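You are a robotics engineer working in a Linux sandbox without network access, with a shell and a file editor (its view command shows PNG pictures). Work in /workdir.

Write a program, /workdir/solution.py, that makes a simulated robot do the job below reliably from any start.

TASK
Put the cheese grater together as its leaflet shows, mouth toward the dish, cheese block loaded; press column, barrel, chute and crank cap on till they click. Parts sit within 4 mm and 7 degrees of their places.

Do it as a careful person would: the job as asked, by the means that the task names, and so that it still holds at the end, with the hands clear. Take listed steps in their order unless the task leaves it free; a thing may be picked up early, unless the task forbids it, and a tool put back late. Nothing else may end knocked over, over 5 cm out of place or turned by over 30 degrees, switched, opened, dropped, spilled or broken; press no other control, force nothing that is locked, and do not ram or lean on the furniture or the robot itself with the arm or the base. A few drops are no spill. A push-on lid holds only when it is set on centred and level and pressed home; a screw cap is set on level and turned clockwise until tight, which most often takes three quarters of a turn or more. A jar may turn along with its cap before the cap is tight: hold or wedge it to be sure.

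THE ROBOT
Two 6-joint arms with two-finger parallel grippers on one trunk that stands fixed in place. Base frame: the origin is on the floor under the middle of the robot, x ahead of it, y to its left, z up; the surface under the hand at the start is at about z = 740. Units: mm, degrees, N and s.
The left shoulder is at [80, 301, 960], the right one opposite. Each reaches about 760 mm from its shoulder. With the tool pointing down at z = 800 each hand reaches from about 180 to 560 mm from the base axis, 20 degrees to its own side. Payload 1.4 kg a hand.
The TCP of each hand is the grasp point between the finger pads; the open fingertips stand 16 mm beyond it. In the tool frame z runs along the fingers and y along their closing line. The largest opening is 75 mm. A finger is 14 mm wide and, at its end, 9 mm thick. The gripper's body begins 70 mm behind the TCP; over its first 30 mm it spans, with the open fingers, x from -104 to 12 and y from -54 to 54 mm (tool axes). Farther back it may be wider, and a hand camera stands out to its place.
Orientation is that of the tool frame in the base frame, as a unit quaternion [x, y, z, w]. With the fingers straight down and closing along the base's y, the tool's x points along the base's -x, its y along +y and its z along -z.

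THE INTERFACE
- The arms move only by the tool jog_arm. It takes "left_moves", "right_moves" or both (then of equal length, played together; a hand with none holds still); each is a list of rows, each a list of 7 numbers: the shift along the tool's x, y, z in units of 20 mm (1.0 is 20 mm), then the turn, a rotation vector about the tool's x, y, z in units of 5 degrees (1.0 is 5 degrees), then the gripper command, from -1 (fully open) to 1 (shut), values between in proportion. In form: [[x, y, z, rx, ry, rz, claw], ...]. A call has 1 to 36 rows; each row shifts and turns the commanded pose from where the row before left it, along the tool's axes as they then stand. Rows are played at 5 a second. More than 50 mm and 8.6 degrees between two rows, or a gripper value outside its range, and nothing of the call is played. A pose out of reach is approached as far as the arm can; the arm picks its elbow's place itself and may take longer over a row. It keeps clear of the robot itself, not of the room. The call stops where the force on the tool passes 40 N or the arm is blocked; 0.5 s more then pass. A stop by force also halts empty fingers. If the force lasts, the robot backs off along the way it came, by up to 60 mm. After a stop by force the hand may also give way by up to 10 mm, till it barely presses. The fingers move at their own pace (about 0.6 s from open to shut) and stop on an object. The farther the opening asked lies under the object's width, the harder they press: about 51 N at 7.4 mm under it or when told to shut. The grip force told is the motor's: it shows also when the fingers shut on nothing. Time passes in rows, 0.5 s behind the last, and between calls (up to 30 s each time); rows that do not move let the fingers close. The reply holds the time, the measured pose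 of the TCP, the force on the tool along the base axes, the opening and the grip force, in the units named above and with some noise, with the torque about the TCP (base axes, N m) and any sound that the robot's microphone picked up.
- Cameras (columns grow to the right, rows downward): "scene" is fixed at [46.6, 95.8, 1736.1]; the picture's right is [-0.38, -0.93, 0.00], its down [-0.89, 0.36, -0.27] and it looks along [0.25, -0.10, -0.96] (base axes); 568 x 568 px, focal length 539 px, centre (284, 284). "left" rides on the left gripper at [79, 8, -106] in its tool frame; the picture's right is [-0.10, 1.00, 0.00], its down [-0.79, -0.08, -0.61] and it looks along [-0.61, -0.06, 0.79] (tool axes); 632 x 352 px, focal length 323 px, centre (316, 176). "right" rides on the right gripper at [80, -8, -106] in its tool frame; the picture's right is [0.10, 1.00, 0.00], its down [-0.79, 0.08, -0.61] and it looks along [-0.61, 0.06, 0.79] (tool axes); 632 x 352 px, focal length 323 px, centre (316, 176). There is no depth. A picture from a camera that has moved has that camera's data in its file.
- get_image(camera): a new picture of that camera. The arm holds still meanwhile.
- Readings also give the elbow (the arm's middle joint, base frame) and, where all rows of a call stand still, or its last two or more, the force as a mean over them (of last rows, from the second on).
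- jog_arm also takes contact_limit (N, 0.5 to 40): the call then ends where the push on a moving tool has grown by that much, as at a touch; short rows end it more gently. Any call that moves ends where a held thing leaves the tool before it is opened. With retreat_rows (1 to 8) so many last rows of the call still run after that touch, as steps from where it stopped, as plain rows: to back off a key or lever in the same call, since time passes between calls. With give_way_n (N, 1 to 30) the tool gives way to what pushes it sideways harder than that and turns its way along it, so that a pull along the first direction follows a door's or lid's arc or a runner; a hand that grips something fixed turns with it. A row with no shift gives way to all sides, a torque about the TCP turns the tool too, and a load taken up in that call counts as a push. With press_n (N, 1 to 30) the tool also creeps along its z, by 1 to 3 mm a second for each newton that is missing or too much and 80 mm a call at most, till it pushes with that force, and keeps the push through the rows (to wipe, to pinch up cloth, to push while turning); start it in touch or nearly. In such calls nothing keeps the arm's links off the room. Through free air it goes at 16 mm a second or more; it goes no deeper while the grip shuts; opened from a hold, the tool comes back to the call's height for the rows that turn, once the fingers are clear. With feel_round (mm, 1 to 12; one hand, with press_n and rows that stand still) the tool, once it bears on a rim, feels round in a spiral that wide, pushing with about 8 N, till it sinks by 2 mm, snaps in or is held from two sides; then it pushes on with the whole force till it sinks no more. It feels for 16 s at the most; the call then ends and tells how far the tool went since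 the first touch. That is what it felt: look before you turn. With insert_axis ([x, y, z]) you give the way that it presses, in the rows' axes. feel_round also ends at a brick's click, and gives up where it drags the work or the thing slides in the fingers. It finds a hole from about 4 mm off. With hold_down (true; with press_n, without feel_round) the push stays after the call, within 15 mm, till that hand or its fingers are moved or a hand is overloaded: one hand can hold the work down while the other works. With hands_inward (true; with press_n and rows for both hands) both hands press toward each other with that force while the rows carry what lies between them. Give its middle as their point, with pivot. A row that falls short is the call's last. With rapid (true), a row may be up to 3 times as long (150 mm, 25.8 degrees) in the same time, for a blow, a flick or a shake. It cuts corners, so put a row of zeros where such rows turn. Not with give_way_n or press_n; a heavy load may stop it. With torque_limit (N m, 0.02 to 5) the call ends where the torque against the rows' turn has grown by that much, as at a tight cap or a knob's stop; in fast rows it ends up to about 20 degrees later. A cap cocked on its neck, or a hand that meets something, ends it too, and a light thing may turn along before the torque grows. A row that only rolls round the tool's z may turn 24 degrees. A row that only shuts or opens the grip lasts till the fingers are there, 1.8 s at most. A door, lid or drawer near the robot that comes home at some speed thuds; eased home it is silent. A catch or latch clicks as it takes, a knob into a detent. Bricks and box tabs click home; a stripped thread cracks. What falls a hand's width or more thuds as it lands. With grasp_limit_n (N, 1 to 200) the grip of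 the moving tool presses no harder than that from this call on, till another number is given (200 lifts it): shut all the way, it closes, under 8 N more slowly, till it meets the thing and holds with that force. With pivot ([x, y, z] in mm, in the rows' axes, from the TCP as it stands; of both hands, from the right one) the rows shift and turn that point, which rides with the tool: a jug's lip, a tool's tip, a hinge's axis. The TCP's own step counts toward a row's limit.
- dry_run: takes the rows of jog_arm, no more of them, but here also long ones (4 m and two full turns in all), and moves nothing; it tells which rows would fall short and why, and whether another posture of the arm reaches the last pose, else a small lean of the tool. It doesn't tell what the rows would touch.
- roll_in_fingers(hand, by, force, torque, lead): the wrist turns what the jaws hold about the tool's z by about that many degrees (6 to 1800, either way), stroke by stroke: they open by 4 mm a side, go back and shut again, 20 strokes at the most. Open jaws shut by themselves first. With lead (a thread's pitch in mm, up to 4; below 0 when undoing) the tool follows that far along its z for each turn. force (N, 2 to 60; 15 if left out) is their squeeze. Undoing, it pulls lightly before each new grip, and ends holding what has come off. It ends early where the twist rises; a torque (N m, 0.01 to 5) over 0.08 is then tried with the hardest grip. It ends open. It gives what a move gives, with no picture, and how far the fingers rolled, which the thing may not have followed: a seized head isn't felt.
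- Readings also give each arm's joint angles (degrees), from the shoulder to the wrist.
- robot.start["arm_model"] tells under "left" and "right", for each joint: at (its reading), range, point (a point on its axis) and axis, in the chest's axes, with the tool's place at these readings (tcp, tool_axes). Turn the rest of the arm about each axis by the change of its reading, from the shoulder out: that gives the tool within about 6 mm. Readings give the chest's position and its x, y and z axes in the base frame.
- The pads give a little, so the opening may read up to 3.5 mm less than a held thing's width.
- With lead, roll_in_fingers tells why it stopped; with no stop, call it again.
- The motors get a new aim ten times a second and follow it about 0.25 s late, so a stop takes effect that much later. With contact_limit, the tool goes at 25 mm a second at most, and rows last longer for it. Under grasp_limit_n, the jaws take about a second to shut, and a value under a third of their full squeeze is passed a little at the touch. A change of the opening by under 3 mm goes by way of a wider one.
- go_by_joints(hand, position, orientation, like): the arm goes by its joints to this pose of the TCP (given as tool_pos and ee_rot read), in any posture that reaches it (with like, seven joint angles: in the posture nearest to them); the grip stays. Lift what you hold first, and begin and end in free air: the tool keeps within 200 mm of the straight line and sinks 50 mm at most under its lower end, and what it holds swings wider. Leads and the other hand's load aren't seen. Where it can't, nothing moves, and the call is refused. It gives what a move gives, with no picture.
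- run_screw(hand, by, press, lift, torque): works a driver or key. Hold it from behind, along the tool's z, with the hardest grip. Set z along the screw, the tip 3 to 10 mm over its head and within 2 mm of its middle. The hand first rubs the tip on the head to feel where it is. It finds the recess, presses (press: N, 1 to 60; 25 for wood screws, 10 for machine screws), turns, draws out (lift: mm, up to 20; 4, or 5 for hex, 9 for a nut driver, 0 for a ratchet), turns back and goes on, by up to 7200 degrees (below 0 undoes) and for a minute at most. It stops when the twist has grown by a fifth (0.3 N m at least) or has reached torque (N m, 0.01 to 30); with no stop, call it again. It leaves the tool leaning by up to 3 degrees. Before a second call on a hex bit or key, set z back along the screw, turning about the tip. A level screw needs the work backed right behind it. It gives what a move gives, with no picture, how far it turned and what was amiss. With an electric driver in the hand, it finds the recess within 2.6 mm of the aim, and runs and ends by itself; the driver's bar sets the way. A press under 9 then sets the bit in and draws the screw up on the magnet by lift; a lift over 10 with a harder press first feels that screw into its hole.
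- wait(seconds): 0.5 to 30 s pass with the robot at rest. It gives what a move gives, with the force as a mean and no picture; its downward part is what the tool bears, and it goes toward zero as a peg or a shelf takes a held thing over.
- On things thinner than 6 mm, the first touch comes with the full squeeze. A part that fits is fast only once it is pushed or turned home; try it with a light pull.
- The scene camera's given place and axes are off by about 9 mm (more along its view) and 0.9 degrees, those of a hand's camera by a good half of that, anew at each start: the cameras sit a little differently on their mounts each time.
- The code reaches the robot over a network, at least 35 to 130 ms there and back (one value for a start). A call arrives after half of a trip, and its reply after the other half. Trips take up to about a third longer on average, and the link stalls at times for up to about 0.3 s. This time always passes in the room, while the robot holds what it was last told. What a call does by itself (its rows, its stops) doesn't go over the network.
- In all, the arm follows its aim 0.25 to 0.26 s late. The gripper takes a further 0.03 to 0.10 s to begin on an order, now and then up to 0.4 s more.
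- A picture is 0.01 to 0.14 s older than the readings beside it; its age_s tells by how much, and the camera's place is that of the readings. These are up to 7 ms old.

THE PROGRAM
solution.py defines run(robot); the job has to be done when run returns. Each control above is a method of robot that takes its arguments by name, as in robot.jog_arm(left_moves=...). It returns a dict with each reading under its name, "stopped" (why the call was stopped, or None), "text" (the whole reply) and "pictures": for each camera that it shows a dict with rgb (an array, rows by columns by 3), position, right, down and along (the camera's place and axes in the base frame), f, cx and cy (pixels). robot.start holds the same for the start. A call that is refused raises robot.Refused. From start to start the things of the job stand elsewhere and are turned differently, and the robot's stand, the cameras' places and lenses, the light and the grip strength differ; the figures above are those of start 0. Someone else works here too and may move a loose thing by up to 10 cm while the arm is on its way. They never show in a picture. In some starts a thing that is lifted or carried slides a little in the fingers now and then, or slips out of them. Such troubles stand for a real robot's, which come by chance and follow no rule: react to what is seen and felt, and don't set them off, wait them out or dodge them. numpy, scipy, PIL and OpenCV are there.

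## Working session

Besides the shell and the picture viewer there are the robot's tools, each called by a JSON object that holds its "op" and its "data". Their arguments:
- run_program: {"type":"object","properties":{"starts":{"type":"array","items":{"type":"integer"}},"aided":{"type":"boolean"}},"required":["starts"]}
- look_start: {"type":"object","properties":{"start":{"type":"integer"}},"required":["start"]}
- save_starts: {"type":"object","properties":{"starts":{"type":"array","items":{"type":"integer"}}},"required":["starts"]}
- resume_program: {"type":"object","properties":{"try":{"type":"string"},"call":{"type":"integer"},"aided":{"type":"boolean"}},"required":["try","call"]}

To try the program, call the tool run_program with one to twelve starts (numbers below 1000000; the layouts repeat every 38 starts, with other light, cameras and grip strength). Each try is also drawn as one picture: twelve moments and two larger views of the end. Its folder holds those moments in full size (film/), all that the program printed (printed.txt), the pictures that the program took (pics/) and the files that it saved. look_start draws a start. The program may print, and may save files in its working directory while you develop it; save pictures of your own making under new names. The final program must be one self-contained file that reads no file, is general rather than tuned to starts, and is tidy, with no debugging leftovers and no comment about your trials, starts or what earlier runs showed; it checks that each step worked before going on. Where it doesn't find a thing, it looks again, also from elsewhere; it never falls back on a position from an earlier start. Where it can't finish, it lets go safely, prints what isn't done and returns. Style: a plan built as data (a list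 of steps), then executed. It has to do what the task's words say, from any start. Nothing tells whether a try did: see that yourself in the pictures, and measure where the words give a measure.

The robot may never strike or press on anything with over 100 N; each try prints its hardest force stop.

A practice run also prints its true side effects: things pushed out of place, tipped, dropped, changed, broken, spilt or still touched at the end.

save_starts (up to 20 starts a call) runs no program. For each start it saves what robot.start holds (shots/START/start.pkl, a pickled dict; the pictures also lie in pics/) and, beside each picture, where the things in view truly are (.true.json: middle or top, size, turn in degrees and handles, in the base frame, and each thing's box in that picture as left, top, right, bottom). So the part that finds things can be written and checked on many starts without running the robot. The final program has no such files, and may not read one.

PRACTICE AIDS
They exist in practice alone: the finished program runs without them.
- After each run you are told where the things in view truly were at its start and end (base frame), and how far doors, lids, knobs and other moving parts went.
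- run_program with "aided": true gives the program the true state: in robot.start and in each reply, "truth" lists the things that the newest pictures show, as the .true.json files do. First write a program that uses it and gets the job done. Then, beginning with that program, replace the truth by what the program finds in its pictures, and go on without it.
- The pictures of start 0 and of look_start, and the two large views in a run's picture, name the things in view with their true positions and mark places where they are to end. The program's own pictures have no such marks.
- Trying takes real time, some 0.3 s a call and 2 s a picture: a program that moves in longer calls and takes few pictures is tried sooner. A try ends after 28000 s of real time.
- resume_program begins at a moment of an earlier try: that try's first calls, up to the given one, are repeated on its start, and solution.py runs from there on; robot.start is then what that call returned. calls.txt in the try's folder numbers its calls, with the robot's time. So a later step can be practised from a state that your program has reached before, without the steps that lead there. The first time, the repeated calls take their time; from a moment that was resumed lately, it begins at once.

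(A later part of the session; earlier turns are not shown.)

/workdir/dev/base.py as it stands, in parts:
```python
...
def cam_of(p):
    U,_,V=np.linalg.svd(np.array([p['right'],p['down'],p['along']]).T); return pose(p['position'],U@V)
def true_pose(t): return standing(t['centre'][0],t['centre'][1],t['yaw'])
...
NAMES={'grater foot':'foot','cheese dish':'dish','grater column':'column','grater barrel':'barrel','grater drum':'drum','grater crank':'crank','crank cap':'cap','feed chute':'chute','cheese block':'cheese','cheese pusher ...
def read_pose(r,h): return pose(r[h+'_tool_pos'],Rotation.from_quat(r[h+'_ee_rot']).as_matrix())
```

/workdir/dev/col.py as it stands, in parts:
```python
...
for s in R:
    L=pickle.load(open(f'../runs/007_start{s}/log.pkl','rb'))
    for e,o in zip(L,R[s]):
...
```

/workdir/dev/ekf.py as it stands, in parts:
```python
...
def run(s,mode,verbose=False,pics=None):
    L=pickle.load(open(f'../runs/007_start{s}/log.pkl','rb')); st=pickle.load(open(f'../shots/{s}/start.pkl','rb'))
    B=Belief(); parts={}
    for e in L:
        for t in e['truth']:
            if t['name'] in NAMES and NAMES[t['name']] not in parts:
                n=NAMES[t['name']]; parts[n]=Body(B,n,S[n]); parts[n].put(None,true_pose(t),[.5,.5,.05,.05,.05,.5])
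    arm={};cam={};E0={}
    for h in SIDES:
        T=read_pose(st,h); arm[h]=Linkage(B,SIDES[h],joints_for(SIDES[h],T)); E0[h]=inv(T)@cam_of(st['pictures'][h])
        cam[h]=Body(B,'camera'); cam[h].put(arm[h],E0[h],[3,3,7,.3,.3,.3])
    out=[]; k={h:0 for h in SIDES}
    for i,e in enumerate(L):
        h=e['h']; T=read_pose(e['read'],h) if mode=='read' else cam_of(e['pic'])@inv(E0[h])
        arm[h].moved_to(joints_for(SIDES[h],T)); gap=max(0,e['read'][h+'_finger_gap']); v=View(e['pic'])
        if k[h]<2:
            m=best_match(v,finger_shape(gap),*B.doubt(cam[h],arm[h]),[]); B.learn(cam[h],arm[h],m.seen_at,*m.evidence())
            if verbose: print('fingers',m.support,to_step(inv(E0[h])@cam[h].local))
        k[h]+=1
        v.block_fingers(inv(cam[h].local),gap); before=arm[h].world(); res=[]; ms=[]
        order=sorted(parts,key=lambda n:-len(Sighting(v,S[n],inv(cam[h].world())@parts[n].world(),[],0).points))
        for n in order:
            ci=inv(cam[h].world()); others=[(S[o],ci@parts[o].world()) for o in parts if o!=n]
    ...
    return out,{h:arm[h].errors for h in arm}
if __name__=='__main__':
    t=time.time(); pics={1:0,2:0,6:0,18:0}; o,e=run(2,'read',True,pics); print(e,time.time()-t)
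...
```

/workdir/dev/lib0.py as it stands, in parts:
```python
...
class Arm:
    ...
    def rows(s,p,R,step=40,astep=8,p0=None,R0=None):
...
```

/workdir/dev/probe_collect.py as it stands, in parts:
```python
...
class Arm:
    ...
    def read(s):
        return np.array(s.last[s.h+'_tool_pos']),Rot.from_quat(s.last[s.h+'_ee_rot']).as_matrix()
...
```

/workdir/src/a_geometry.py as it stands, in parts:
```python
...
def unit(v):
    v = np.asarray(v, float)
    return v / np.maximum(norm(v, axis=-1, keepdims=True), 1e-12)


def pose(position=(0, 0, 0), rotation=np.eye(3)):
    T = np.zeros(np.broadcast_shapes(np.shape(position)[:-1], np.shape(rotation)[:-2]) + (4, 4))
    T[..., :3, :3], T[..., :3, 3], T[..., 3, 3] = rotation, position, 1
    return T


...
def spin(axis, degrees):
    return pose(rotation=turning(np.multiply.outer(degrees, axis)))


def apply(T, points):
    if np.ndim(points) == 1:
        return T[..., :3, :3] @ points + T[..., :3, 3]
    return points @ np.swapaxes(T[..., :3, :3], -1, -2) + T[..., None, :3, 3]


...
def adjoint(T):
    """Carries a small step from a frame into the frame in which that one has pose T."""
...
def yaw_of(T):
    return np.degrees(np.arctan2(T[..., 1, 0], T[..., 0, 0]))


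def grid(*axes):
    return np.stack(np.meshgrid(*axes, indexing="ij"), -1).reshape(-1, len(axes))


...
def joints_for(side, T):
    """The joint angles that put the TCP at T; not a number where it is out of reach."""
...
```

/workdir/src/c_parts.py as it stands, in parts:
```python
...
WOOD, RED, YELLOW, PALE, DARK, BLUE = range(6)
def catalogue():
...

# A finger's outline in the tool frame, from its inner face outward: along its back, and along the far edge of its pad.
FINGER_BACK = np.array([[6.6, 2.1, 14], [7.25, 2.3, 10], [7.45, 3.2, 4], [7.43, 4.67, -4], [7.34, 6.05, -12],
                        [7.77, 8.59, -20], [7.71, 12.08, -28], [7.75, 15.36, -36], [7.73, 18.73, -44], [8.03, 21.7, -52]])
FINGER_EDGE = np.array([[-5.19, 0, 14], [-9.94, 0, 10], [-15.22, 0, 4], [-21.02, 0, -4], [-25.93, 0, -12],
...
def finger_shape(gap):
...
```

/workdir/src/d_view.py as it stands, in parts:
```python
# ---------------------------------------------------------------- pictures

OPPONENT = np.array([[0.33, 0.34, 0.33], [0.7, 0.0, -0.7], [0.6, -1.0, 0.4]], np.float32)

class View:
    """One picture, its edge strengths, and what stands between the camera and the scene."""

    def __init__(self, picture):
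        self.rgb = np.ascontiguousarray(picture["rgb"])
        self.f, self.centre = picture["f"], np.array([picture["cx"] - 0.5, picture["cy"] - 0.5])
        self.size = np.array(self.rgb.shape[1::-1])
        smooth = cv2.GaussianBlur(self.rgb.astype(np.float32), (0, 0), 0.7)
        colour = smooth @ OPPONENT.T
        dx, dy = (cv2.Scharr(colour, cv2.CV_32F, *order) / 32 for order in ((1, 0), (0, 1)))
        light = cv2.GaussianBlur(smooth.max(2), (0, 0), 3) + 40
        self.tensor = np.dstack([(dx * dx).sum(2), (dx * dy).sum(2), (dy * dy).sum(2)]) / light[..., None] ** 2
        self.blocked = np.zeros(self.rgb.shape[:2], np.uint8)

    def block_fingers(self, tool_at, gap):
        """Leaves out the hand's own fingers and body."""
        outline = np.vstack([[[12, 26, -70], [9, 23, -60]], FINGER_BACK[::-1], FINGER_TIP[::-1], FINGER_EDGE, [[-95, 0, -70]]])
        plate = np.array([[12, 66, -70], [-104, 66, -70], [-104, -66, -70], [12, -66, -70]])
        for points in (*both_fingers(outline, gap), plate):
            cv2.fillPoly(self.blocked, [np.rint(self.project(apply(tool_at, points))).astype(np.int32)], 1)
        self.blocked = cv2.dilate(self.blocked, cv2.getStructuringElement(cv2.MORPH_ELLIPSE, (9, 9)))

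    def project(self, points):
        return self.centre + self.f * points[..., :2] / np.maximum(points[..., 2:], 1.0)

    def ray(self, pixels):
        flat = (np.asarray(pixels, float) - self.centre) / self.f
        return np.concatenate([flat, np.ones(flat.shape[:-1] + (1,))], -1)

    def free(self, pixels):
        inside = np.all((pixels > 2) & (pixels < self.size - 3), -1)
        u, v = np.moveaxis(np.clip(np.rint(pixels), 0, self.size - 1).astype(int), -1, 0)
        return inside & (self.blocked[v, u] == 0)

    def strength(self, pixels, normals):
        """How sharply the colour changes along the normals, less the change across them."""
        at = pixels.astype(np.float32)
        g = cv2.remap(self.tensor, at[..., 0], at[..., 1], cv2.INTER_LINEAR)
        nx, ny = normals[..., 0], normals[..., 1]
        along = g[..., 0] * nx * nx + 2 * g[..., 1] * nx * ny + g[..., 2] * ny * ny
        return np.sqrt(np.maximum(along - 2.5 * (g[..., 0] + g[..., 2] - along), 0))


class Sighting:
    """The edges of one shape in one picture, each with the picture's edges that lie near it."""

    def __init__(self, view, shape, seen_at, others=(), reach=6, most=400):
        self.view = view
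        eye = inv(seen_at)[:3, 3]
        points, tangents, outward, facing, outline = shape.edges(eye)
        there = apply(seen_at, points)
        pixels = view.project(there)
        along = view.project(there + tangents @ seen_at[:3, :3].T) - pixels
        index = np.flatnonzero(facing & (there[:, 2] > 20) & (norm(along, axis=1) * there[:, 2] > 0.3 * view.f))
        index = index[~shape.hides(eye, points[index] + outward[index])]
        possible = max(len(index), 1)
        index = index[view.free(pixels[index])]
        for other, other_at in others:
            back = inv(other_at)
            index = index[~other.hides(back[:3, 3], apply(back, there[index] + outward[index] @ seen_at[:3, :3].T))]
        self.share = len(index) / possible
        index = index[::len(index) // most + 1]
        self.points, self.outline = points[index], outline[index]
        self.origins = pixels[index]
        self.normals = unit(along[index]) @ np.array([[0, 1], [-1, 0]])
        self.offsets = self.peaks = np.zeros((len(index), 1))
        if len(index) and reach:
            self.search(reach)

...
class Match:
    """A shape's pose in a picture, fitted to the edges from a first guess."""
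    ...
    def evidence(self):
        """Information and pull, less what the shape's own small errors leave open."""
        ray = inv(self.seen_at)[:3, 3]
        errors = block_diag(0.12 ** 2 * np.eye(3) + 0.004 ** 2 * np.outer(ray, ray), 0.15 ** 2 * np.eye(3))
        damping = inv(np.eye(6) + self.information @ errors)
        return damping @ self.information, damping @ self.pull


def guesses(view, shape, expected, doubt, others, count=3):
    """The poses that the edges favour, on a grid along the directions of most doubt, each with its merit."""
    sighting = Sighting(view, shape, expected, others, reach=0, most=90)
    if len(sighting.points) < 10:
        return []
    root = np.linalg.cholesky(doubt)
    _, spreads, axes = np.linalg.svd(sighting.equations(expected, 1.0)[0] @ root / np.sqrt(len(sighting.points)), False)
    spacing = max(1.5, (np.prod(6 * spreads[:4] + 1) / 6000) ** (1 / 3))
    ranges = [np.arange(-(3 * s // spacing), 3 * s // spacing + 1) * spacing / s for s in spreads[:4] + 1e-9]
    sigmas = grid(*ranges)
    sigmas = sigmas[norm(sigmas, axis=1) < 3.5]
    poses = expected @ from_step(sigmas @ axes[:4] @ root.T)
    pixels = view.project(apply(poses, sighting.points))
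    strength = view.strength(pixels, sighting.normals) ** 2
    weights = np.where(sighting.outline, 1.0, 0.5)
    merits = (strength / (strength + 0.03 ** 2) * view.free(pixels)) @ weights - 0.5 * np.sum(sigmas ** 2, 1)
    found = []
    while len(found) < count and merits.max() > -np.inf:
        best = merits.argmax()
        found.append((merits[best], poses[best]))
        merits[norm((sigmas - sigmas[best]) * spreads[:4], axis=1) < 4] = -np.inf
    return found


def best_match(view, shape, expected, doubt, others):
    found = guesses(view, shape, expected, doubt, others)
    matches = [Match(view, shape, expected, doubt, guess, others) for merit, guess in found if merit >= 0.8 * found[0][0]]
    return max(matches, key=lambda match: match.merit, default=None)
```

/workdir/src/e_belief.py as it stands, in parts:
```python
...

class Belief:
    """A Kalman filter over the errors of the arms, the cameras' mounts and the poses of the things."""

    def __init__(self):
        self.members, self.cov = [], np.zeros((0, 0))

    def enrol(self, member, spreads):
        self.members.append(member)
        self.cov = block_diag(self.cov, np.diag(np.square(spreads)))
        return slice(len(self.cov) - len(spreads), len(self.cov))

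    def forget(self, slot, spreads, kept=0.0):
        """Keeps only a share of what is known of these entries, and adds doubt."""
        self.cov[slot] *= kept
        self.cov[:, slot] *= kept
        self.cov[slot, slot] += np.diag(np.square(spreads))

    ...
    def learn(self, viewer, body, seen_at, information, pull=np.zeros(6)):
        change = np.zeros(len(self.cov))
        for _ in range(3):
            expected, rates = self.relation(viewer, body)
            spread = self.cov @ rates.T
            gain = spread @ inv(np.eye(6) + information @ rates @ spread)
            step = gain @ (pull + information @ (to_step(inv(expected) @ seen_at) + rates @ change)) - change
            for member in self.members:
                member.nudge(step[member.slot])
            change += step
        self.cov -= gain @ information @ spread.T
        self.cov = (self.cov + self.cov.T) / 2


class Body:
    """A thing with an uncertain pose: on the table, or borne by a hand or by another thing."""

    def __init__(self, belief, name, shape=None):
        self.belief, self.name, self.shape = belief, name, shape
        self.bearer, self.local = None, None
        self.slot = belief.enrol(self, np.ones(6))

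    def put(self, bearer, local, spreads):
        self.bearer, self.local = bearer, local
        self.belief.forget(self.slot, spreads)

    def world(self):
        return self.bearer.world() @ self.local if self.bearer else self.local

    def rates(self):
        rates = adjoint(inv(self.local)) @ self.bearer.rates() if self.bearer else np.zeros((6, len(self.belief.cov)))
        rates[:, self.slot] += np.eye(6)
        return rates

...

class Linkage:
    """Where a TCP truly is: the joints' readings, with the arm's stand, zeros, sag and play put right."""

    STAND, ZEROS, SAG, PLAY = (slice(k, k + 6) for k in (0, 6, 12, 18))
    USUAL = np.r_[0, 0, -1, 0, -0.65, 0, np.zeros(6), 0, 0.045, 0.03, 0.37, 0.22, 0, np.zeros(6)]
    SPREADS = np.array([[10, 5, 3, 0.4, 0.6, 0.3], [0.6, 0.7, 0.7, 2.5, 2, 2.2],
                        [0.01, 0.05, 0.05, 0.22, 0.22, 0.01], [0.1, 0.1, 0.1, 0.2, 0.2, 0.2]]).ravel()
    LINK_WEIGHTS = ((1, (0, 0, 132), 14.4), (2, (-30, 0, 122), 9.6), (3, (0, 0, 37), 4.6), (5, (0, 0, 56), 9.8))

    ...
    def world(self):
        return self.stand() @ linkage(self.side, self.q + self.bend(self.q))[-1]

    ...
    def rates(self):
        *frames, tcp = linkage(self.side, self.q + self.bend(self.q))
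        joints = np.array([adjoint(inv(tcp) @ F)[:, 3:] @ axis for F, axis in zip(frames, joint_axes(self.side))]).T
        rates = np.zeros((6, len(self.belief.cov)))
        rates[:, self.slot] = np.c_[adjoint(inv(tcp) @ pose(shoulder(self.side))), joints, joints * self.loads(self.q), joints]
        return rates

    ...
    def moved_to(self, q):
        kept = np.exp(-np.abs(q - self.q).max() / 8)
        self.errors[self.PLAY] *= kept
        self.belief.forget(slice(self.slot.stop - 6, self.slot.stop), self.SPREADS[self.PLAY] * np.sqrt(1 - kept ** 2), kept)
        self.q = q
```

View /workdir/view/a.png

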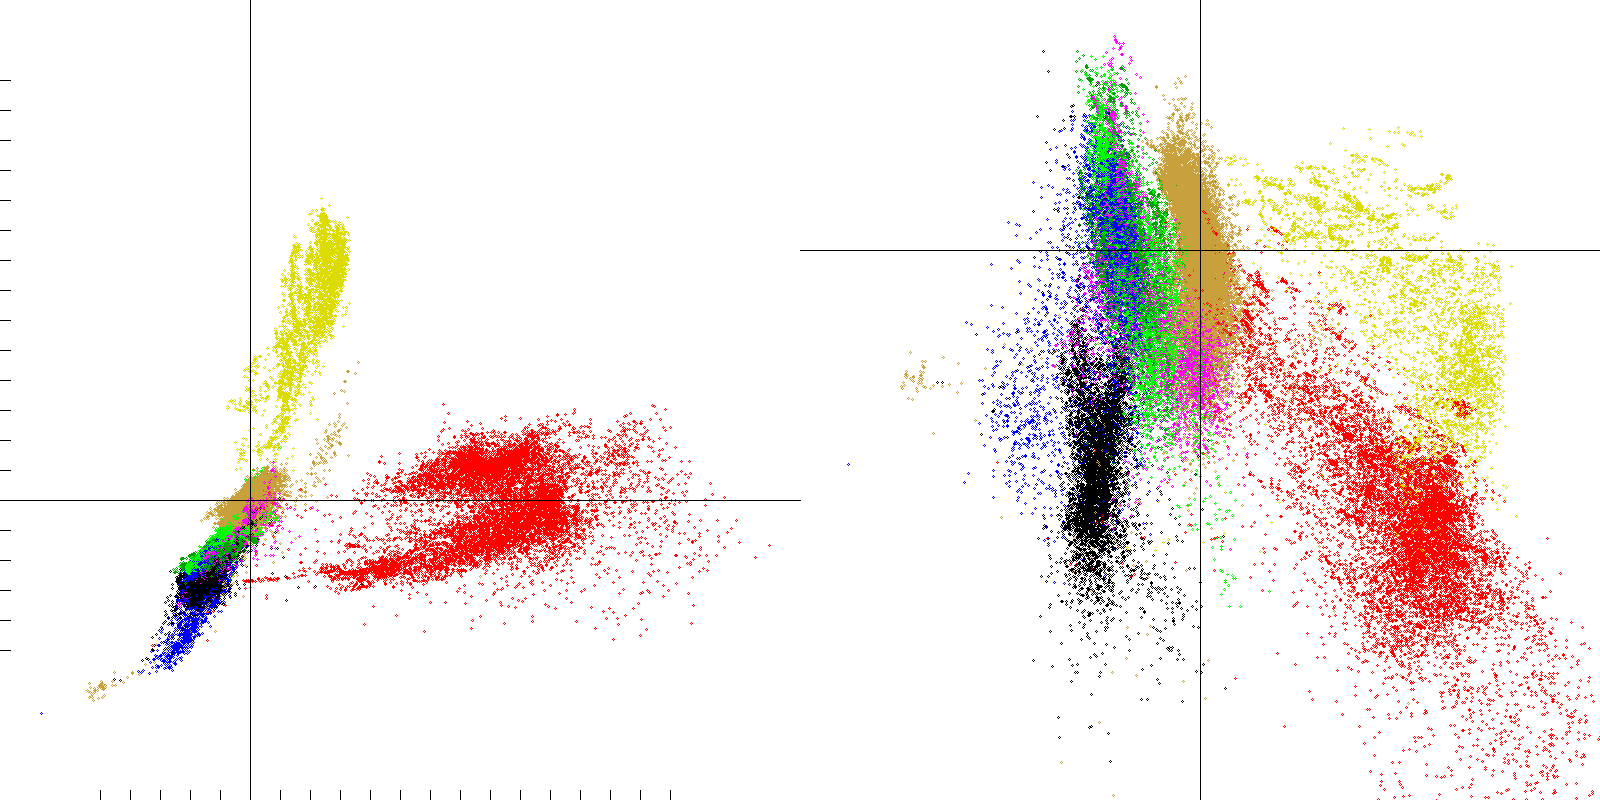

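```bash
cd /workdir; python - <<'E'
p='/workdir/src/d_view.py'; s=open(p).read()
old=s[s.index("    def __init__(self, picture):"):s.index("    def block_fingers")]
new='''    def __init__(self, rgb, f, centre):
        self.rgb, self.f, self.centre = np.ascontiguousarray(rgb), f, np.asarray(centre, float)
        self.size = np.array(rgb.shape[1::-1])
        smooth = cv2.GaussianBlur(self.rgb.astype(np.float32), (0, 0), 0.7)
        colour = smooth @ OPPONENT.T
        dx, dy = (cv2.Scharr(colour, cv2.CV_32F, *order) / 32 for order in ((1, 0), (0, 1)))
        light = cv2.GaussianBlur(smooth.max(2), (0, 0), 3) + 40
        self.tensor = np.dstack([(dx * dx).sum(2), (dx * dy).sum(2), (dy * dy).sum(2)]) / light[..., None] ** 2
        self.blocked = np.zeros(rgb.shape[:2], np.uint8)
        self.colours = self.sort_colours(np.log(smooth + 8))

    @staticmethod
    def sort_colours(logs):
        """Each pixel's colour, judged against the table's wood."""
        tints = np.dstack([logs[..., 0] - logs[..., 1], logs[..., 1] - logs[..., 2], logs[..., 1]])
        wood, some = np.array([0.25, 0.30, 4.9]), tints[::4, ::4].reshape(-1, 3)
        for width in (0.13, 0.09):
            alike = some[np.all(np.abs(some - wood) < (width, width, 0.8), 1)]
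            if len(alike) > 400:
                wood = np.median(alike, 0)
        red, yellow, light = np.moveaxis(tints - wood, -1, 0)
        warmth = red + yellow
        tests = [red - 0.6 * yellow > 0.27, yellow > 0.22, warmth < -0.64,
                 (light < -0.9) | (light < -0.42) & (warmth < -0.22), warmth < -0.16]
        return np.select(tests, [RED, YELLOW, BLUE, DARK, PALE], WOOD).astype(np.uint8)

    def shrunk(self, times):
        def shrink(image):
            return cv2.resize(image, None, fx=1 / times, fy=1 / times, interpolation=cv2.INTER_AREA)
        small = View(shrink(self.rgb), self.f / times, (self.centre + 0.5) / times - 0.5)
        small.blocked = shrink(self.blocked * 255)
        return small

    def silhouette(self, placed):
        mask = np.zeros_like(self.blocked)
        for shape, seen_at in placed:
            for corners, _ in shape.solids:
                points = apply(seen_at, corners)
                pixels = np.rint(self.project(points[points[:, 2] > 10])).astype(np.int32)
                if len(pixels) > 2:
                    cv2.fillConvexPoly(mask, cv2.convexHull(pixels), 1)
        return mask

    def at(self, image, pixels):
        u, v = np.moveaxis(np.clip(np.rint(pixels), 0, self.size - 1).astype(int), -1, 0)
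        return image[v, u]

'''
s=s.replace(old,new)
old=s[s.index("    def free(self"):s.index("    def strength(")]
s=s.replace(old,'''    def free(self, pixels):
        return np.all((pixels > 2) & (pixels < self.size - 3), -1) & (self.at(self.blocked, pixels) == 0)

''')
s=s.replace("cv2.dilate(self.blocked, cv2.getStructuringElement(cv2.MORPH_ELLIPSE, (9, 9)))","grown(self.blocked, 4)")
s=s.replace('''class View:''','''def grown(mask, pixels):
    return cv2.dilate(mask, cv2.getStructuringElement(cv2.MORPH_ELLIPSE, (2 * pixels + 1,) * 2))


class View:''')
s=s.replace('''    def strength(self, pixels''','''    def edginess(self, points, sighting):
        """How many of a sighting's edges lie on edges of the picture, for each set of places of its points."""
        pixels = self.project(points)
        strength = self.strength(pixels, sighting.normals) ** 2
        return (strength / (strength + 0.03 ** 2) * self.free(pixels)) @ np.where(sighting.outline, 1.0, 0.5)

    def strength(self, pixels''')
old=s[s.index("    pixels = view.project(apply(poses"):s.index("    found = []\n")]
s=s.replace(old,"    merits = view.edginess(apply(poses, sighting.points), sighting) - 0.5 * np.sum(sigmas ** 2, 1)\n")
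s+='''

def colours_fit(view, part, seen_at, others):
    """The shares of the part's own colours inside its outline, of its main colour round it, and of wood round it."""
    inside = view.silhouette([(part.shape, seen_at)])
    free = (view.blocked == 0) & (view.silhouette(others) == 0)
    within = view.colours[free & (grown(1 - inside, 2) == 0)]
    around = view.colours[free & (grown(inside, 6) > grown(inside, 2))]
    if min(len(within), len(around)) < 20:
        return 1.0, 0.0, 1.0
    return np.isin(within, part.colours).mean(), np.mean(around == part.colours[0]), np.mean(around == WOOD)


def candidates(view, camera, part, rest, others, allowed):
    """Poses on the table, best first, where the part's mark has its colour and its edges are borne out."""
    mark, radius = apply(rest, part.mark[:3]), part.mark[3]
    times = int(np.clip(np.rint(part.shape.radius * view.f / (camera[2, 3] - TABLE) / 36), 1, 3))
    small, seen = view.shrunk(times), inv(camera)
    spacing = 1.5 * (camera[2, 3] - TABLE - mark[2]) / small.f
    spots = grid(np.arange(150, 800, spacing), np.arange(-400, 560, spacing), [TABLE + mark[2]])
    spots = spots[allowed(spots) & view.free(view.project(apply(seen, spots)))]
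    coloured = (view.colours == part.colours[0]) & (view.silhouette(others) == 0)
    ring = apply(spin(Z, np.arange(0, 360, 30)), radius * X)
    spots = spots[view.at(coloured, view.project(apply(seen, spots[:, None] + ring))).mean(1) > 0.55]
    cells = np.unique(spots[:, :2] // (80 * times), axis=0, return_inverse=True)[1]
    found = []
    for cell in np.unique(cells):
        group = spots[cells == cell]
        middle, tries = group.mean(0), []
        for yaw in np.arange(0, part.period if rest is HERE else 360, 7.5):
            there = pose(middle) @ spin(Z, yaw) @ pose(-mark) @ rest
            sighting = Sighting(small, part.shape, seen @ there, reach=0, most=70, whole=True)
            merits = small.edginess(apply(seen @ pose(group - middle) @ there, sighting.points), sighting)
            best = merits.argmax()
            tries.append((merits[best] / (len(sighting.points) + 1), pose(group[best] - middle) @ there))
        found += sorted(tries, key=lambda entry: -entry[0])[:4]
    return [there for merit, there in sorted(found, key=lambda entry: -entry[0])[:8] if merit > 0.35]
'''
s=s.replace("others=(), reach=6, most=400):","others=(), reach=6, most=400, whole=False):")
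s=s.replace("        index = index[view.free(pixels[index])]\n","        index = index[whole | view.free(pixels[index])]\n")
open(p,'w').write(s)

p='/workdir/src/c_parts.py'; s=open(p).read()
s=s.replace('''

# A finger's outline''','''

# For each: its colours, the main one first; a level ring (x, y, z, radius) that shows the main colour;
# the turn after which it looks the same; the share of its edges that a picture should bear out.
LOOKS = {
    "foot": ((DARK, PALE, BLUE), (0, 0, 17, 28), 360, 0.62),
    "hopper": ((PALE, WOOD, DARK, BLUE), (0, 0, 60, 0), 1, 0.55),
    "barrel": ((RED, DARK), (0, 0, 55, 22), 360, 0.58),
    "drum": ((PALE, WOOD, DARK), (0, 0, 69, 17), 90, 0.5),
    "dish": ((PALE, BLUE, DARK), (0, 0, 34, 22), 1, 0.55),
    "pusher": ((RED,), (0, 0, 58, 14), 180, 0.6),
    "chute": ((PALE, WOOD, DARK), (0, 0, 43, 19), 180, 0.58),
    "column": ((PALE, WOOD), (0, 0, 62, 8), 90, 0.48),
    "cheese": ((YELLOW,), (0, 0, 28, 8), 180, 0.6),
    "crank": ((RED, PALE), (26.2, 0, 30, 5), 360, 0.5),
    "cap": ((RED,), (0, 0, 12, 6), 1, 0.65),
}

# A finger's outline''')
open(p,'w').write(s)

p='/workdir/src/e_belief.py'; s=open(p).read()
s=s.replace('''    def __init__(self, belief, name, shape=None):
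        self.belief, self.name, self.shape = belief, name, shape
        self.bearer, self.local = None, None
''','''    def __init__(self, belief):
        self.belief, self.bearer, self.local = belief, None, None
''')
s=s.replace('''    def put(self, bearer, local, spreads):
        self.bearer, self.local = bearer, local
        self.belief.forget(self.slot, spreads)
''','''    def put(self, bearer, local, doubt):
        self.bearer, self.local = bearer, local
        self.belief.forget(self.slot, doubt)
''')
s=s.replace('''    def forget(self, slot, spreads, kept=0.0):''','''    def forget(self, slot, doubt, kept=0.0):''').replace("self.cov[slot, slot] += np.diag(np.square(spreads))","self.cov[slot, slot] += doubt")
s=s.replace("block_diag(self.cov, np.diag(np.square(spreads)))","block_diag(self.cov, spread(*spreads))")
s=s.replace("            spread = self.cov @ rates.T\n            gain = spread @ inv(np.eye(6) + information @ rates @ spread)","            link = self.cov @ rates.T\n            gain = link @ inv(np.eye(6) + information @ rates @ link)").replace("information @ spread.T","information @ link.T")
s=s.replace("        self.belief.forget(slice(self.slot.stop - 6, self.slot.stop), self.SPREADS[self.PLAY] * np.sqrt(1 - kept ** 2), kept)",
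"        doubt = spread(*self.SPREADS[self.PLAY]) * (1 - kept ** 2)\n        self.belief.forget(slice(self.slot.stop - 6, self.slot.stop), doubt, kept)")
s=s.replace('''class Belief:''','''def spread(*deviations):
    return np.diag(np.square(deviations, dtype=float))


class Belief:''')
s=s.replace('''class Linkage:''','''class Part(Body):
    def __init__(self, belief, name, shape):
        super().__init__(belief)
        self.name, self.shape = name, shape
        self.colours, self.mark, self.period, self.support = LOOKS[name]
        self.sightings = self.misses = 0

    def lay(self, there, distance, angle):
        """Puts it on the table, with doubt about its place and its turn."""
        into = adjoint(pose(rotation=there[:3, :3].T))
        self.put(None, there, into @ spread(distance, distance, 0.1, 0.1, 0.1, angle) @ into.T)


class Linkage:''')
open(p,'w').write(s)
E
cat > src/f_scene.py <<'E'
# ---------------------------------------------------------------- the scene

class Scene:
    """Keeps track of the parts in the pictures of the hands' cameras."""

    def __init__(self):
        self.belief = Belief()
        shapes = catalogue()
        self.parts = {name: Part(self.belief, name, shapes[name]) for name in LOOKS}

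    def known(self):
        return [part for part in self.parts.values() if part.local is not None]

    def study(self, view, camera, hiders=(), seek=()):
        """Brings the belief up to date with one picture; gives the matches of the parts that it shows."""
        def others(part):
            seen = inv(camera.world())
            placed = [(other.shape, other.world()) for other in self.known() if other is not part] + list(hiders)
            return [(shape, seen @ there) for shape, there in placed]

        def extent(part):
            return len(Sighting(view, part.shape, inv(camera.world()) @ part.world(), reach=0).points)

        matches = {}
        for part in sorted(filter(extent, self.known()), key=extent, reverse=True):
            match = best_match(view, part.shape, *self.belief.doubt(camera, part), others(part))
            if match is None or match.count < 20:
                continue
            coloured = colours_fit(view, part, match.seen_at, others(part))[0] > 0.6
            if coloured and match.support > part.support - 0.1 and match.surprise < 30:
                self.belief.learn(camera, part, match.seen_at, *match.evidence())
                part.sightings, part.misses, matches[part.name] = part.sightings + 1, 0, match
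            elif match.sighting.share > 0.6:
                part.misses += 1
                if part.bearer is None and (part.misses > 1 or part.sightings < 2 or not coloured):
                    part.local = None
        for part in self.parts.values():
            if part.name not in matches and (part.local is None or part.name in seek):
                match = self.find(view, camera, part, others(part))
                if match:
                    matches[part.name] = match
        return matches

    def find(self, view, camera, part, others):
        """Searches the whole picture for a part that is on the table."""
        def allowed(spots):
            return spots[:, 1] < -120 if part.name == "hopper" else spots[:, 1] > -300

        trial, best = Part(self.belief, part.name, part.shape), None
        for there in candidates(view, camera.world(), part, HERE, others, allowed):
            trial.lay(there, 5, 6)
            expected, doubt = self.belief.doubt(camera, trial)
            match = Match(view, part.shape, expected, doubt, expected, others)
            own, alike, wood = colours_fit(view, part, match.seen_at, others)
            sound = match.sighting.share > 0.65 and match.support > part.support and own > 0.7 and alike < 0.35 and wood > 0.3
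            DEBUG(part.name, there, match, own, alike, wood, sound)
            if sound and (best is None or match.support > best[0].support):
                best = match, there
        self.belief.dismiss(trial)
        if best:
            match, there = best
            part.lay(there, 10, 10)
            self.belief.learn(camera, part, match.seen_at, *match.evidence())
            part.sightings, part.misses = 1, 0
            return match
E
python - <<'E'
p='/workdir/src/e_belief.py'; s=open(p).read()
s=s.replace('''    def forget(self, slot''','''    def dismiss(self, member):
        """Takes out the member that was enrolled last."""
        self.members.remove(member)
        self.cov = self.cov[:member.slot.start, :member.slot.start]

    def forget(self, slot''')
open(p,'w').write(s)
E
cd dev; sed -i "s#\[a-e\]_#[a-f]_#" base.py; cat >> base.py <<'E'
def view_of(p): return View(p['rgb'],p['f'],(p['cx']-.5,p['cy']-.5))
DBG=[]
def DEBUG(*a): DBG.append(a)
def wrap(d,p=360.): return (d+p/2)%p-p/2
E
cat > det.py <<'E'
from base import *
NAMES['mill hopper']='hopper'
def run(s,verbose=False,single=False):
    L=pickle.load(open(f'../runs/007_start{s}/log.pkl','rb')); st=pickle.load(open(f'../shots/{s}/start.pkl','rb'))
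    sc=Scene(); B=sc.belief; truth={}
    for e in L:
        for t in e['truth']:
            if t['name'] in NAMES: truth[NAMES[t['name']]]=true_pose(t)
    arm={};cam={}; rows=[]
    for h in SIDES:
        T=read_pose(st,h); arm[h]=Linkage(B,SIDES[h],joints_for(SIDES[h],T))
        cam[h]=Body(B); cam[h].put(arm[h],inv(T)@cam_of(st['pictures'][h]),spread(3,3,7,.3,.3,.3))
    k={h:0 for h in SIDES}
    for i,e in enumerate(L):
        h=e['h']; arm[h].moved_to(joints_for(SIDES[h],read_pose(e['read'],h))); gap=max(0,e['read'][h+'_finger_gap']); v=view_of(e['pic'])
        if k[h]<2:
            m=best_match(v,finger_shape(gap),*B.doubt(cam[h],arm[h]),[]); B.learn(cam[h],arm[h],m.seen_at,*m.evidence())
        k[h]+=1; v.block_fingers(inv(cam[h].local),gap); t=time.time()
        if single:
            for p in sc.parts.values(): p.local=None
        DBG.clear(); ms=sc.study(v,cam[h]); out=[]
        for n,m in ms.items():
            p=sc.parts[n]; d=norm(p.world()[:2,3]-truth[n][:2,3]); a=wrap(yaw_of(p.world())-yaw_of(truth[n]),p.period); good=d<30 and abs(a)<8
            out.append(f"{n[:3]}{'*' if p.sightings==1 else ''}"+('' if good else f"!!{d:.0f}/{a:.0f}/{m.support:.2f}"))
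        missed=[n for n in truth if n not in ms and Sighting(v,sc.parts[n].shape,inv(cam[h].world())@truth[n],reach=0).share>.8]
        for n,there,m,own,alike,wood,sound in DBG:
            W=cam[h].world()@m.seen_at; rows.append((n,norm(W[:2,3]-truth[n][:2,3])<25,abs(wrap(yaw_of(W)-yaw_of(truth[n]),sc.parts[n].period))<8,m.support,m.sighting.share,own,alike,wood,s,i))
        if verbose or missed or '!!' in ''.join(out): print(s,i,h[0],f'{time.time()-t:.1f}s',' '.join(out),'MISSED' if missed else '',*missed)
    return rows
if __name__=='__main__':
    run(2,True)
E
python det.py
```

```text
2 0 l 22.3s foo* bar* pus* chu* che* cra*!!24/49/0.56 MISSED cap
2 1 l 12.3s chu cra!!23/48/0.49 pus dis* col* MISSED cap
2 2 l 3.0s chu dis col che foo dru* 
2 3 l 1.0s dru dis foo bar cra!!22/48/0.42 che hop*!!37/0/0.76 
2 4 l 0.7s dru col chu foo hop!!37/0/0.63 pus che MISSED cap
2 5 l 0.9s foo dru col chu pus cap* 
2 6 l 0.4s dru dis col foo cra!!22/48/0.43 hop!!37/0/0.95 chu cap 
2 7 l 0.5s dru col foo pus bar che cap chu 
2 8 l 0.3s dru foo hop!!36/-0/0.82 che chu 
2 9 l 0.3s dru foo chu dis che 
2 10 l 0.4s foo chu col dru dis che hop!!36/-0/0.57 
2 11 l 0.5s dru foo chu col cap 
2 12 r 2.2s hop!!35/0/0.80 foo col dru bar pus cap MISSED cheese
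2 13 r 4.1s dis col chu pus foo cap cra* 
2 14 r 1.6s dis col bar chu cra pus cap foo 
2 15 r 1.4s bar foo col dru pus chu cap dis che* 
2 16 r 0.3s bar foo chu cra dis 
2 17 r 0.3s dis foo bar chu dru 
2 18 r 0.4s dis bar col foo chu che 
2 19 r 0.5s dru bar foo che chu col dis pus cap 
2 20 r 0.2s foo bar dis chu 
```

```bash
cd /workdir; python - <<'E'
p='/workdir/src/d_view.py'; s=open(p).read()
old=s[s.index("    ring = apply(spin(Z, np.arange(0, 360, 30)), radius * X)"):s.index("    cells = np.unique")]
new='''    ring = apply(spin(Z, np.arange(0, 360, 30)), X)
    spots = spots[view.at(coloured, view.project(apply(seen, spots[:, None] + radius * ring))).mean(1) > 0.55]
    around = view.project(apply(seen, spots[:, None] - Z * mark[2] + (part.shape.radius + 6) * ring))
    spots = spots[(view.at(view.colours, around) == WOOD).mean(1) > 0.35]
'''
s=s.replace(old,new)
open(p,'w').write(s)
E
cd dev; sed -i "s/truth\[NAMES\[t\['name'\]\]\]=true_pose(t)/truth[NAMES[t['name']]]=true_pose(t)@shift(-35*(t['name']=='mill hopper'))/" det.py; cat > t.py <<'E'
from det import *
rows=[]
for s in map(int,sys.argv[1:]): rows+=run(s,False,True)
pickle.dump(rows,open(f'rows{sys.argv[1]}.pkl','wb'))
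E
export OMP_NUM_THREADS=1 OPENBLAS_NUM_THREADS=1; time (python t.py 1 2 3 > o1.txt & python t.py 5 7 16 > o2.txt; wait); cat o1.txt o2.txt | awk '{printf "%s %s %s ", $1,$2,$4; m=0; for(i=5;i<=NF;i++){ if($i=="MISSED")m=1; if(m|| $i ~ /!!/) printf "%s ", $i}; printf "| "}'
```

```text
Still running in the background as job /tmp/bash_jobs.1000/80c204a82983 (pid 2185).
```

```bash
cat /tmp/bash_jobs.1000/80c204a82983/stdout | head -c 3500; cat /tmp/bash_jobs.1000/80c204a82983/stderr; cd /workdir/dev; python - <<'E'
from base import *
R=pickle.load(open('rows1.pkl','rb'))+pickle.load(open('rows5.pkl','rb'))
for n in LOOKS:
    r=[x for x in R if x[0]==n and x[4]>.65]; best={}
    for x in r:
        if x[1] and x[2] and x[3]>best.get(x[8:],(0,)*4)[3]: best[x[8:]]=x
    g=np.array([x[3:8] for x in best.values()])
    bad=[x for x in r if not x[1] and x[5]>.7 and x[6]<.35 and x[7]>.3]; yawbad=[x[3]-(best[x[8:]][3] if x[8:] in best else 0) for x in r if x[1] and not x[2]]
    print(n,len(g),'sup',np.percentile(g[:,0],[0,5,50]),'own',np.percentile(g[:,2],[0,5,50]),'alike',np.percentile(g[:,3],[50,95,100]),'wood',np.percentile(g[:,4],[0,5]),'| bad',np.sort([x[3] for x in bad])[-4:],'yaw',np.sort(yawbad)[-4:])
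E
```

```text
1 0 18.7s dru*!!11/20/0.61 | 1 1 19.9s dru*!!3/-10/0.65 MISSED crank | 1 3 20.7s MISSED drum | 1 5 25.8s MISSED column | 1 8 23.3s MISSED pusher | 1 9 24.7s MISSED crank | 1 12 11.8s MISSED cheese | 1 16 24.4s cap*!!118/-0/0.76 | 1 18 8.6s dru*!!18/-19/0.56 | 1 19 7.8s MISSED drum | 2 0 14.8s cra*!!24/49/0.56 MISSED cap | 2 1 15.8s MISSED cap | 2 3 13.8s cra*!!27/67/0.58 | 2 4 8.0s MISSED cap | 2 6 9.6s cra*!!35/81/0.62 | 2 7 16.1s dru*!!3/9/0.70 | 2 8 8.0s dru*!!3/17/0.73 | 2 10 5.8s MISSED column | 2 12 10.8s dru*!!5/14/0.63 MISSED cheese | 2 14 17.6s MISSED column | 3 5 4.9s MISSED column | 3 8 9.9s MISSED column | 3 13 25.6s dru*!!6/9/0.56 | 3 14 14.9s MISSED drum | 3 15 21.9s dru*!!2/31/0.54 che*!!344/-72/0.64 | 3 16 9.2s MISSED column | 5 0 19.7s MISSED cheese | 5 1 17.6s dru*!!7/-14/0.62 MISSED dish | 5 4 19.2s MISSED crank | 5 7 17.0s MISSED drum | 5 9 17.1s dru*!!13/-15/0.63 | 5 10 16.4s MISSED chute | 5 11 13.5s MISSED pusher | 5 12 18.2s MISSED crank | 7 7 11.7s dru*!!16/41/0.62 | 7 9 29.7s MISSED cap | 7 12 10.1s chu*!!24/-89/0.76 cra*!!33/-1/0.61 MISSED pusher column | 16 0 14.3s MISSED dish drum | 16 2 12.7s dru*!!3/-21/0.60 | 16 3 9.0s dru*!!5/-11/0.64 | 16 6 9.0s dru*!!3/-11/0.54 | 16 7 21.0s bar*!!3/-180/0.65 | 16 10 24.0s MISSED dish | 16 13 24.2s dru*!!13/-17/0.66 col*!!579/16/0.50 | 16 16 8.0s dru*!!6/-25/0.68 | 
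real	13m57.176s
user	22m23.921s
sys	4m10.872s
foot 87 sup [0.6  0.75 0.84] own [0.97 0.99 1.  ] alike [0.   0.08 0.17] wood [0.8  0.87] | bad [0.51 0.53 0.55 0.63] yaw [-0.1  -0.09 -0.    0.  ]
hopper 12 sup [0.72 0.72 0.78] own [1. 1. 1.] alike [0.08 0.26 0.29] wood [0.57 0.57] | bad [0.27 0.7 ] yaw []
barrel 40 sup [0.66 0.74 0.78] own [0.9  0.91 1.  ] alike [0.   0.01 0.01] wood [0.33 0.41] | bad [0.76 0.76 0.76 0.76] yaw [-0.13 -0.13  0.65  0.65]
drum 34 sup [0.5  0.54 0.63] own [0.91 1.   1.  ] alike [0.   0.09 0.19] wood [0.53 0.63] | bad [0.29] yaw [0.65 0.65 0.65 0.66]
dish 54 sup [0.68 0.7  0.77] own [0.67 0.97 1.  ] alike [0.   0.1  0.44] wood [0.55 0.78] | bad [] yaw []
pusher 55 sup [0.65 0.67 0.76] own [0.96 0.97 0.99] alike [0.   0.08 0.13] wood [0.57 0.66] | bad [] yaw [-0.14 -0.08 -0.05 -0.03]
chute 57 sup [0.71 0.73 0.83] own [1. 1. 1.] alike [0.   0.05 0.14] wood [0.82 0.85] | bad [0.76 0.86 0.86 0.86] yaw [-0.18 -0.17 -0.15 -0.1 ]
column 36 sup [0.51 0.54 0.7 ] own [0.68 0.86 0.99] alike [0.   0.12 0.13] wood [0.24 0.35] | bad [0.47 0.48 0.48 0.5 ] yaw [-0.37 -0.37]
cheese 57 sup [0.71 0.73 0.84] own [0.7  0.76 1.  ] alike [0. 0. 0.] wood [0.8 0.9] | bad [0.58 0.61 0.63 0.64] yaw [-0.19 -0.15 -0.09 -0.08]
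crank 51 sup [0.64 0.66 0.72] own [0.83 0.85 0.91] alike [0.   0.   0.02] wood [0.58 0.7 ] | bad [0.69 0.7  0.71 0.71] yaw [0.5  0.54 0.56 0.56]
cap 50 sup [0.63 0.79 0.9 ] own [0.68 0.98 1.  ] alike [0. 0. 0.] wood [0.61 0.76] | bad [0.76] yaw []
```

```bash
cd /workdir; python - <<'E'
p='/workdir/src/d_view.py'; s=open(p).read()
old=s[s.index("def candidates("):]
new='''def on_level(view, camera, pixels, height):
    """Where the rays through these pixels meet a level plane."""
    rays = view.ray(pixels) @ camera[:3, :3].T
    return camera[:3, 3] + rays * (height - camera[2, 3]) / np.minimum(rays[:, 2:], -1e-3)


def candidates(view, camera, part, rest, others, allowed):
    """Poses on the table, best first, where the part's mark has its colour and its edges are borne out."""
    mark, radius, seen = apply(rest, part.mark[:3]), part.mark[3], inv(camera)
    scale = view.f / max(camera[2, 3] - TABLE, 140)
    times = int(np.clip(np.rint(part.shape.radius * scale / 36), 1, 3))
    small = view.shrunk(times)
    coloured = (view.colours == part.colours[0]) & (view.silhouette(others) == 0) & (view.blocked == 0)
    pixels = grid(*(np.arange(0, size, 1.5 * times) for size in view.size))
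    pixels = pixels[view.at(cv2.blur(coloured.astype(np.float32), (int(3 * radius * scale) + 3,) * 2), pixels) > 0.12]
    spots = on_level(view, camera, pixels, TABLE + mark[2])
    ring = apply(spin(Z, np.arange(0, 360, 30)), X)
    spots = spots[allowed(spots)]
    spots = spots[view.at(coloured, view.project(apply(seen, spots[:, None] + radius * ring))).mean(1) > 0.55]
    around = view.project(apply(seen, spots[:, None] - Z * mark[2] + (part.shape.radius + 6) * ring))
    spots = spots[(view.at(view.colours, around) == WOOD).mean(1) > 0.35]
    found = []
    while len(spots):
        near = norm(spots - spots[0], axis=1) < 50 * times
        group, spots, tries = spots[near], spots[~near], []
        middle = group.mean(0)
        for yaw in np.arange(0, part.period if rest is HERE else 360, 7.5):
            there = pose(middle) @ spin(Z, yaw) @ pose(-mark) @ rest
            sighting = Sighting(small, part.shape, seen @ there, reach=0, most=60, whole=True)
            places = apply(seen @ there, sighting.points) + ((group - middle) @ seen[:3, :3].T)[:, None]
            merits = small.edginess(places, sighting) / (len(sighting.points) + 1)
            tries.append((merits.max(), pose(group[merits.argmax()] - middle) @ there))
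        found += sorted(tries, key=lambda entry: -entry[0])[:4]
    return [there for merit, there in sorted(found, key=lambda entry: -entry[0])[:7] if merit > 0.35]
'''
s=s.replace(old,new)
old=s[s.index("    def project(self"):s.index("    def ray(self")]
s=s.replace(old,'''    def project(self, points):
        scale = self.f / np.maximum(points[..., 2], 1.0)
        return np.stack([points[..., 0] * scale + self.centre[0], points[..., 1] * scale + self.centre[1]], -1)

''')
old=s[s.index("    def at(self"):s.index("    def block_fingers")]
s=s.replace(old,'''    @staticmethod
    def at(image, pixels):
        u, v = (np.clip(pixels[..., k] + 0.5, 0, image.shape[1 - k] - 1).astype(np.intp) for k in (0, 1))
        return image[v, u]

''')
old=s[s.index("    def free(self"):s.index("    def edginess(")]
s=s.replace(old,'''    def free(self, pixels):
        return self.at(self.blocked, pixels) == 0

''')
s=s.replace("        self.blocked = np.zeros(rgb.shape[:2], np.uint8)\n","        self.blocked = np.pad(np.zeros(self.size[::-1] - 2, np.uint8), 1, constant_values=1)\n")
open(p,'w').write(s)
E
cd dev; export OMP_NUM_THREADS=1 OPENBLAS_NUM_THREADS=1; python -c "
from det import *
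import cProfile,pstats
cProfile.run('run(2,True)','p.out'); pstats.Stats('p.out').sort_stats('tottime').print_stats(12)" | cut -c1-150
```

```text
2 0 l 5.2s foo* bar* pus* chu* che* cra*!!24/50/0.55 MISSED cap
2 1 l 2.9s chu cra!!23/48/0.49 pus dis* col* MISSED cap
2 2 l 0.9s chu dis col che foo dru*!!2/-11/0.71 
2 3 l 0.9s dru!!2/-9/0.72 dis foo bar cra!!22/48/0.41 che hop* 
2 4 l 0.9s dru col chu foo hop pus che MISSED cap
2 5 l 0.6s foo dru chu col pus cap* 
2 6 l 0.6s dru dis col foo cra!!22/48/0.43 hop chu cap 
2 7 l 0.7s dru col foo pus bar che cap chu 
2 8 l 0.4s dru foo hop che chu 
2 9 l 0.4s dru foo chu dis che 
2 10 l 0.6s foo chu col dru dis che hop 
2 11 l 0.4s dru foo chu col cap 
2 12 r 0.9s hop foo col dru pus bar cap MISSED cheese
2 13 r 1.5s dis col chu pus foo hop cap cra* 
2 14 r 0.7s dis col bar chu cra pus cap foo 
2 15 r 1.3s bar foo col dru pus chu cap dis che* 
2 16 r 0.5s bar foo chu cra dis 
2 17 r 0.5s dis foo bar chu dru 
2 18 r 0.5s dis bar col foo chu che 
2 19 r 0.7s dru bar foo che chu col dis pus cap 
2 20 r 0.4s foo bar dis chu 
Mon Dec 21 10:48:57 2026    p.out

         9283359 function calls (9263181 primitive calls) in 23.250 seconds

   Ordered by: internal time
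   List reduced from 343 to 12 due to restriction <12>

   ncalls  tottime  percall  cumtime  percall filename:lineno(function)
   112244    2.566    0.000    2.566    0.000 {method 'reduce' of 'numpy.ufunc' objects}
     3331    0.842    0.000    2.675    0.001 /workdir/src/b_shape.py:89(edges)
    58533    0.812    0.000    1.074    0.000 /workdir/src/a_geometry.py:34(apply)
    10311    0.686    0.000    1.300    0.000 /workdir/src/b_shape.py:131(crossing)
    39762    0.676    0.000    0.769    0.000 /workdir/src/a_geometry.py:21(turning)
       28    0.641    0.023    8.466    0.302 /workdir/src/d_view.py:226(candidates)
     3331    0.593    0.000    7.785    0.002 /workdir/src/d_view.py:98(__init__)
     2887    0.568    0.000    1.016    0.000 /workdir/src/d_view.py:86(strength)
     2689    0.505    0.000    4.803    0.002 /workdir/src/e_belief.py:106(loads)
```

```bash
cd /workdir/dev; cat > t.py <<'E'
from base import *
# platform edge from scene pictures, wall and leaflet from calibrated hand pictures
def bp(s,px,z):
    p=pickle.load(open(f'../shots/{s}/start.pkl','rb'))['pictures']['scene']; return on_level(view_of(p),cam_of(p),np.array(px,float),z)[:,:2]
def tri(a):
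    A=np.zeros((3,3));b=np.zeros(3)
    for s,px in a:
        p=pickle.load(open(f'../shots/{s}/start.pkl','rb'))['pictures']['scene']; C=cam_of(p); d=unit(C[:3,:3]@view_of(p).ray(px)); M=np.eye(3)-np.outer(d,d); A+=M; b+=M@C[:3,3]
    return np.linalg.solve(A,b)
print('left front corner',tri([(2,(677-568,217)),(3,(1300-1136,118)),(6,(733-568,797-568)),(8,(1195-1136,830-568))]))
for z in (860,880,900):
    print(z,bp(1,[(120,504),(560,497)],z),bp(2,[(109,217),(70,560)],z),bp(6,[(165,229),(228,560)],z),bp(8,[(59,262),(305,540)],z))
R=pickle.load(open('ekf_read.pkl','rb'))
for s in R:
    L=pickle.load(open(f'../runs/007_start{s}/log.pkl','rb')); T={t['name']:t for e in L for t in e['truth']}; W=[];F=[];N=[]
    for e,o in zip(L,R[s]):
        if e['tag']!='survey': continue
        v=view_of(e['pic']); v.block_fingers(inv(o['mount']),o['gap']); c=np.where(v.blocked>0,9,v.colours)
        wood=cv2.morphologyEx((c==WOOD).astype(np.uint8),cv2.MORPH_OPEN,np.ones((9,9)))
        def border(col,out):
            n,lab,st,_=cv2.connectedComponentsWithStats((c==col).astype(np.uint8)); big=(st[:,4]>4000)[lab]&(lab>0)
            out.append(on_level(v,o['cam'],np.argwhere(wood&grown(big.astype(np.uint8),5))[:,::-1],740))
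        border(BLUE,W); border(PALE,F)
    W=np.vstack(W);F=np.vstack(F); W=W[(W[:,1]>380)&(W[:,0]>250)&(W[:,0]<700)]; F=F[(F[:,0]>560)&(F[:,1]>-120)]
    print(s,T['mill hopper']['centre'][:2],T.get('cheese grater leaflet',{}).get('centre'),'wall',len(W),np.percentile(W[:,1],[10,50,90]),'leaflet',len(F),np.percentile(F[:,0],[5,25,50,90]),np.percentile(F[:,1],[1,99]))
E
python t.py
```

```text
left front corner [170.15 406.68 846.9 ]
860 [[ 167.65  314.57]
 [ 165.78 -203.67]] [[ 158.14  374.02]
 [ 172.34 -322.55]] [[ 204.11  322.86]
 [ 152.43 -356.78]] [[ 166.35  365.62]
 [ 146.64 -467.82]]
880 [[ 166.77  310.11]
 [ 164.94 -196.06]] [[ 164.3   330.27]
 [ 177.87 -336.11]] [[ 200.25  283.38]
 [ 150.74 -367.76]] [[ 152.29  308.6 ]
 [ 133.44 -488.32]]
900 [[ 165.88  305.65]
 [ 164.1  -188.44]] [[ 170.45  286.52]
 [ 183.41 -349.67]] [[ 196.39  243.9 ]
 [ 149.05 -378.73]] [[ 138.23  251.58]
 [ 120.25 -508.82]]
1 [465.0, -230.0] [807.0, 112.0, 873.0] wall 1708 [447.84 474.38 476.95] leaflet 5196 [702.21 706.73 711.16 828.81] [-111.73  424.08]
2 [415.0, -280.0] [769.0, -5.0, 873.0] wall 1835 [420.3  425.73 428.15] leaflet 3870 [663.54 667.02 670.19 677.37] [-117.09  297.85]
3 [365.0, -230.0] [694.0, 121.0, 873.0] wall 1896 [469.43 474.71 477.36] leaflet 10491 [590.15 594.42 597.96 735.33] [-116.24  421.26]
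5 [365.0, -230.0] [709.0, 131.0, 873.0] wall 1260 [470.76 475.72 477.95] leaflet 8960 [601.62 608.75 615.14 736.83] [-109.39  427.15]
7 [515.0, -230.0] [847.0, 81.0, 873.0] wall 1271 [453.28 473.65 476.44] leaflet 3010 [740.52 744.4  748.65 845.34] [-113.82  383.08]
16 [465.0, -280.0] [808.0, 4.0, 873.0] wall 2417 [419.93 425.65 427.96] leaflet 2706 [703.42 706.33 709.79 735.24] [-118.3   310.96]
```

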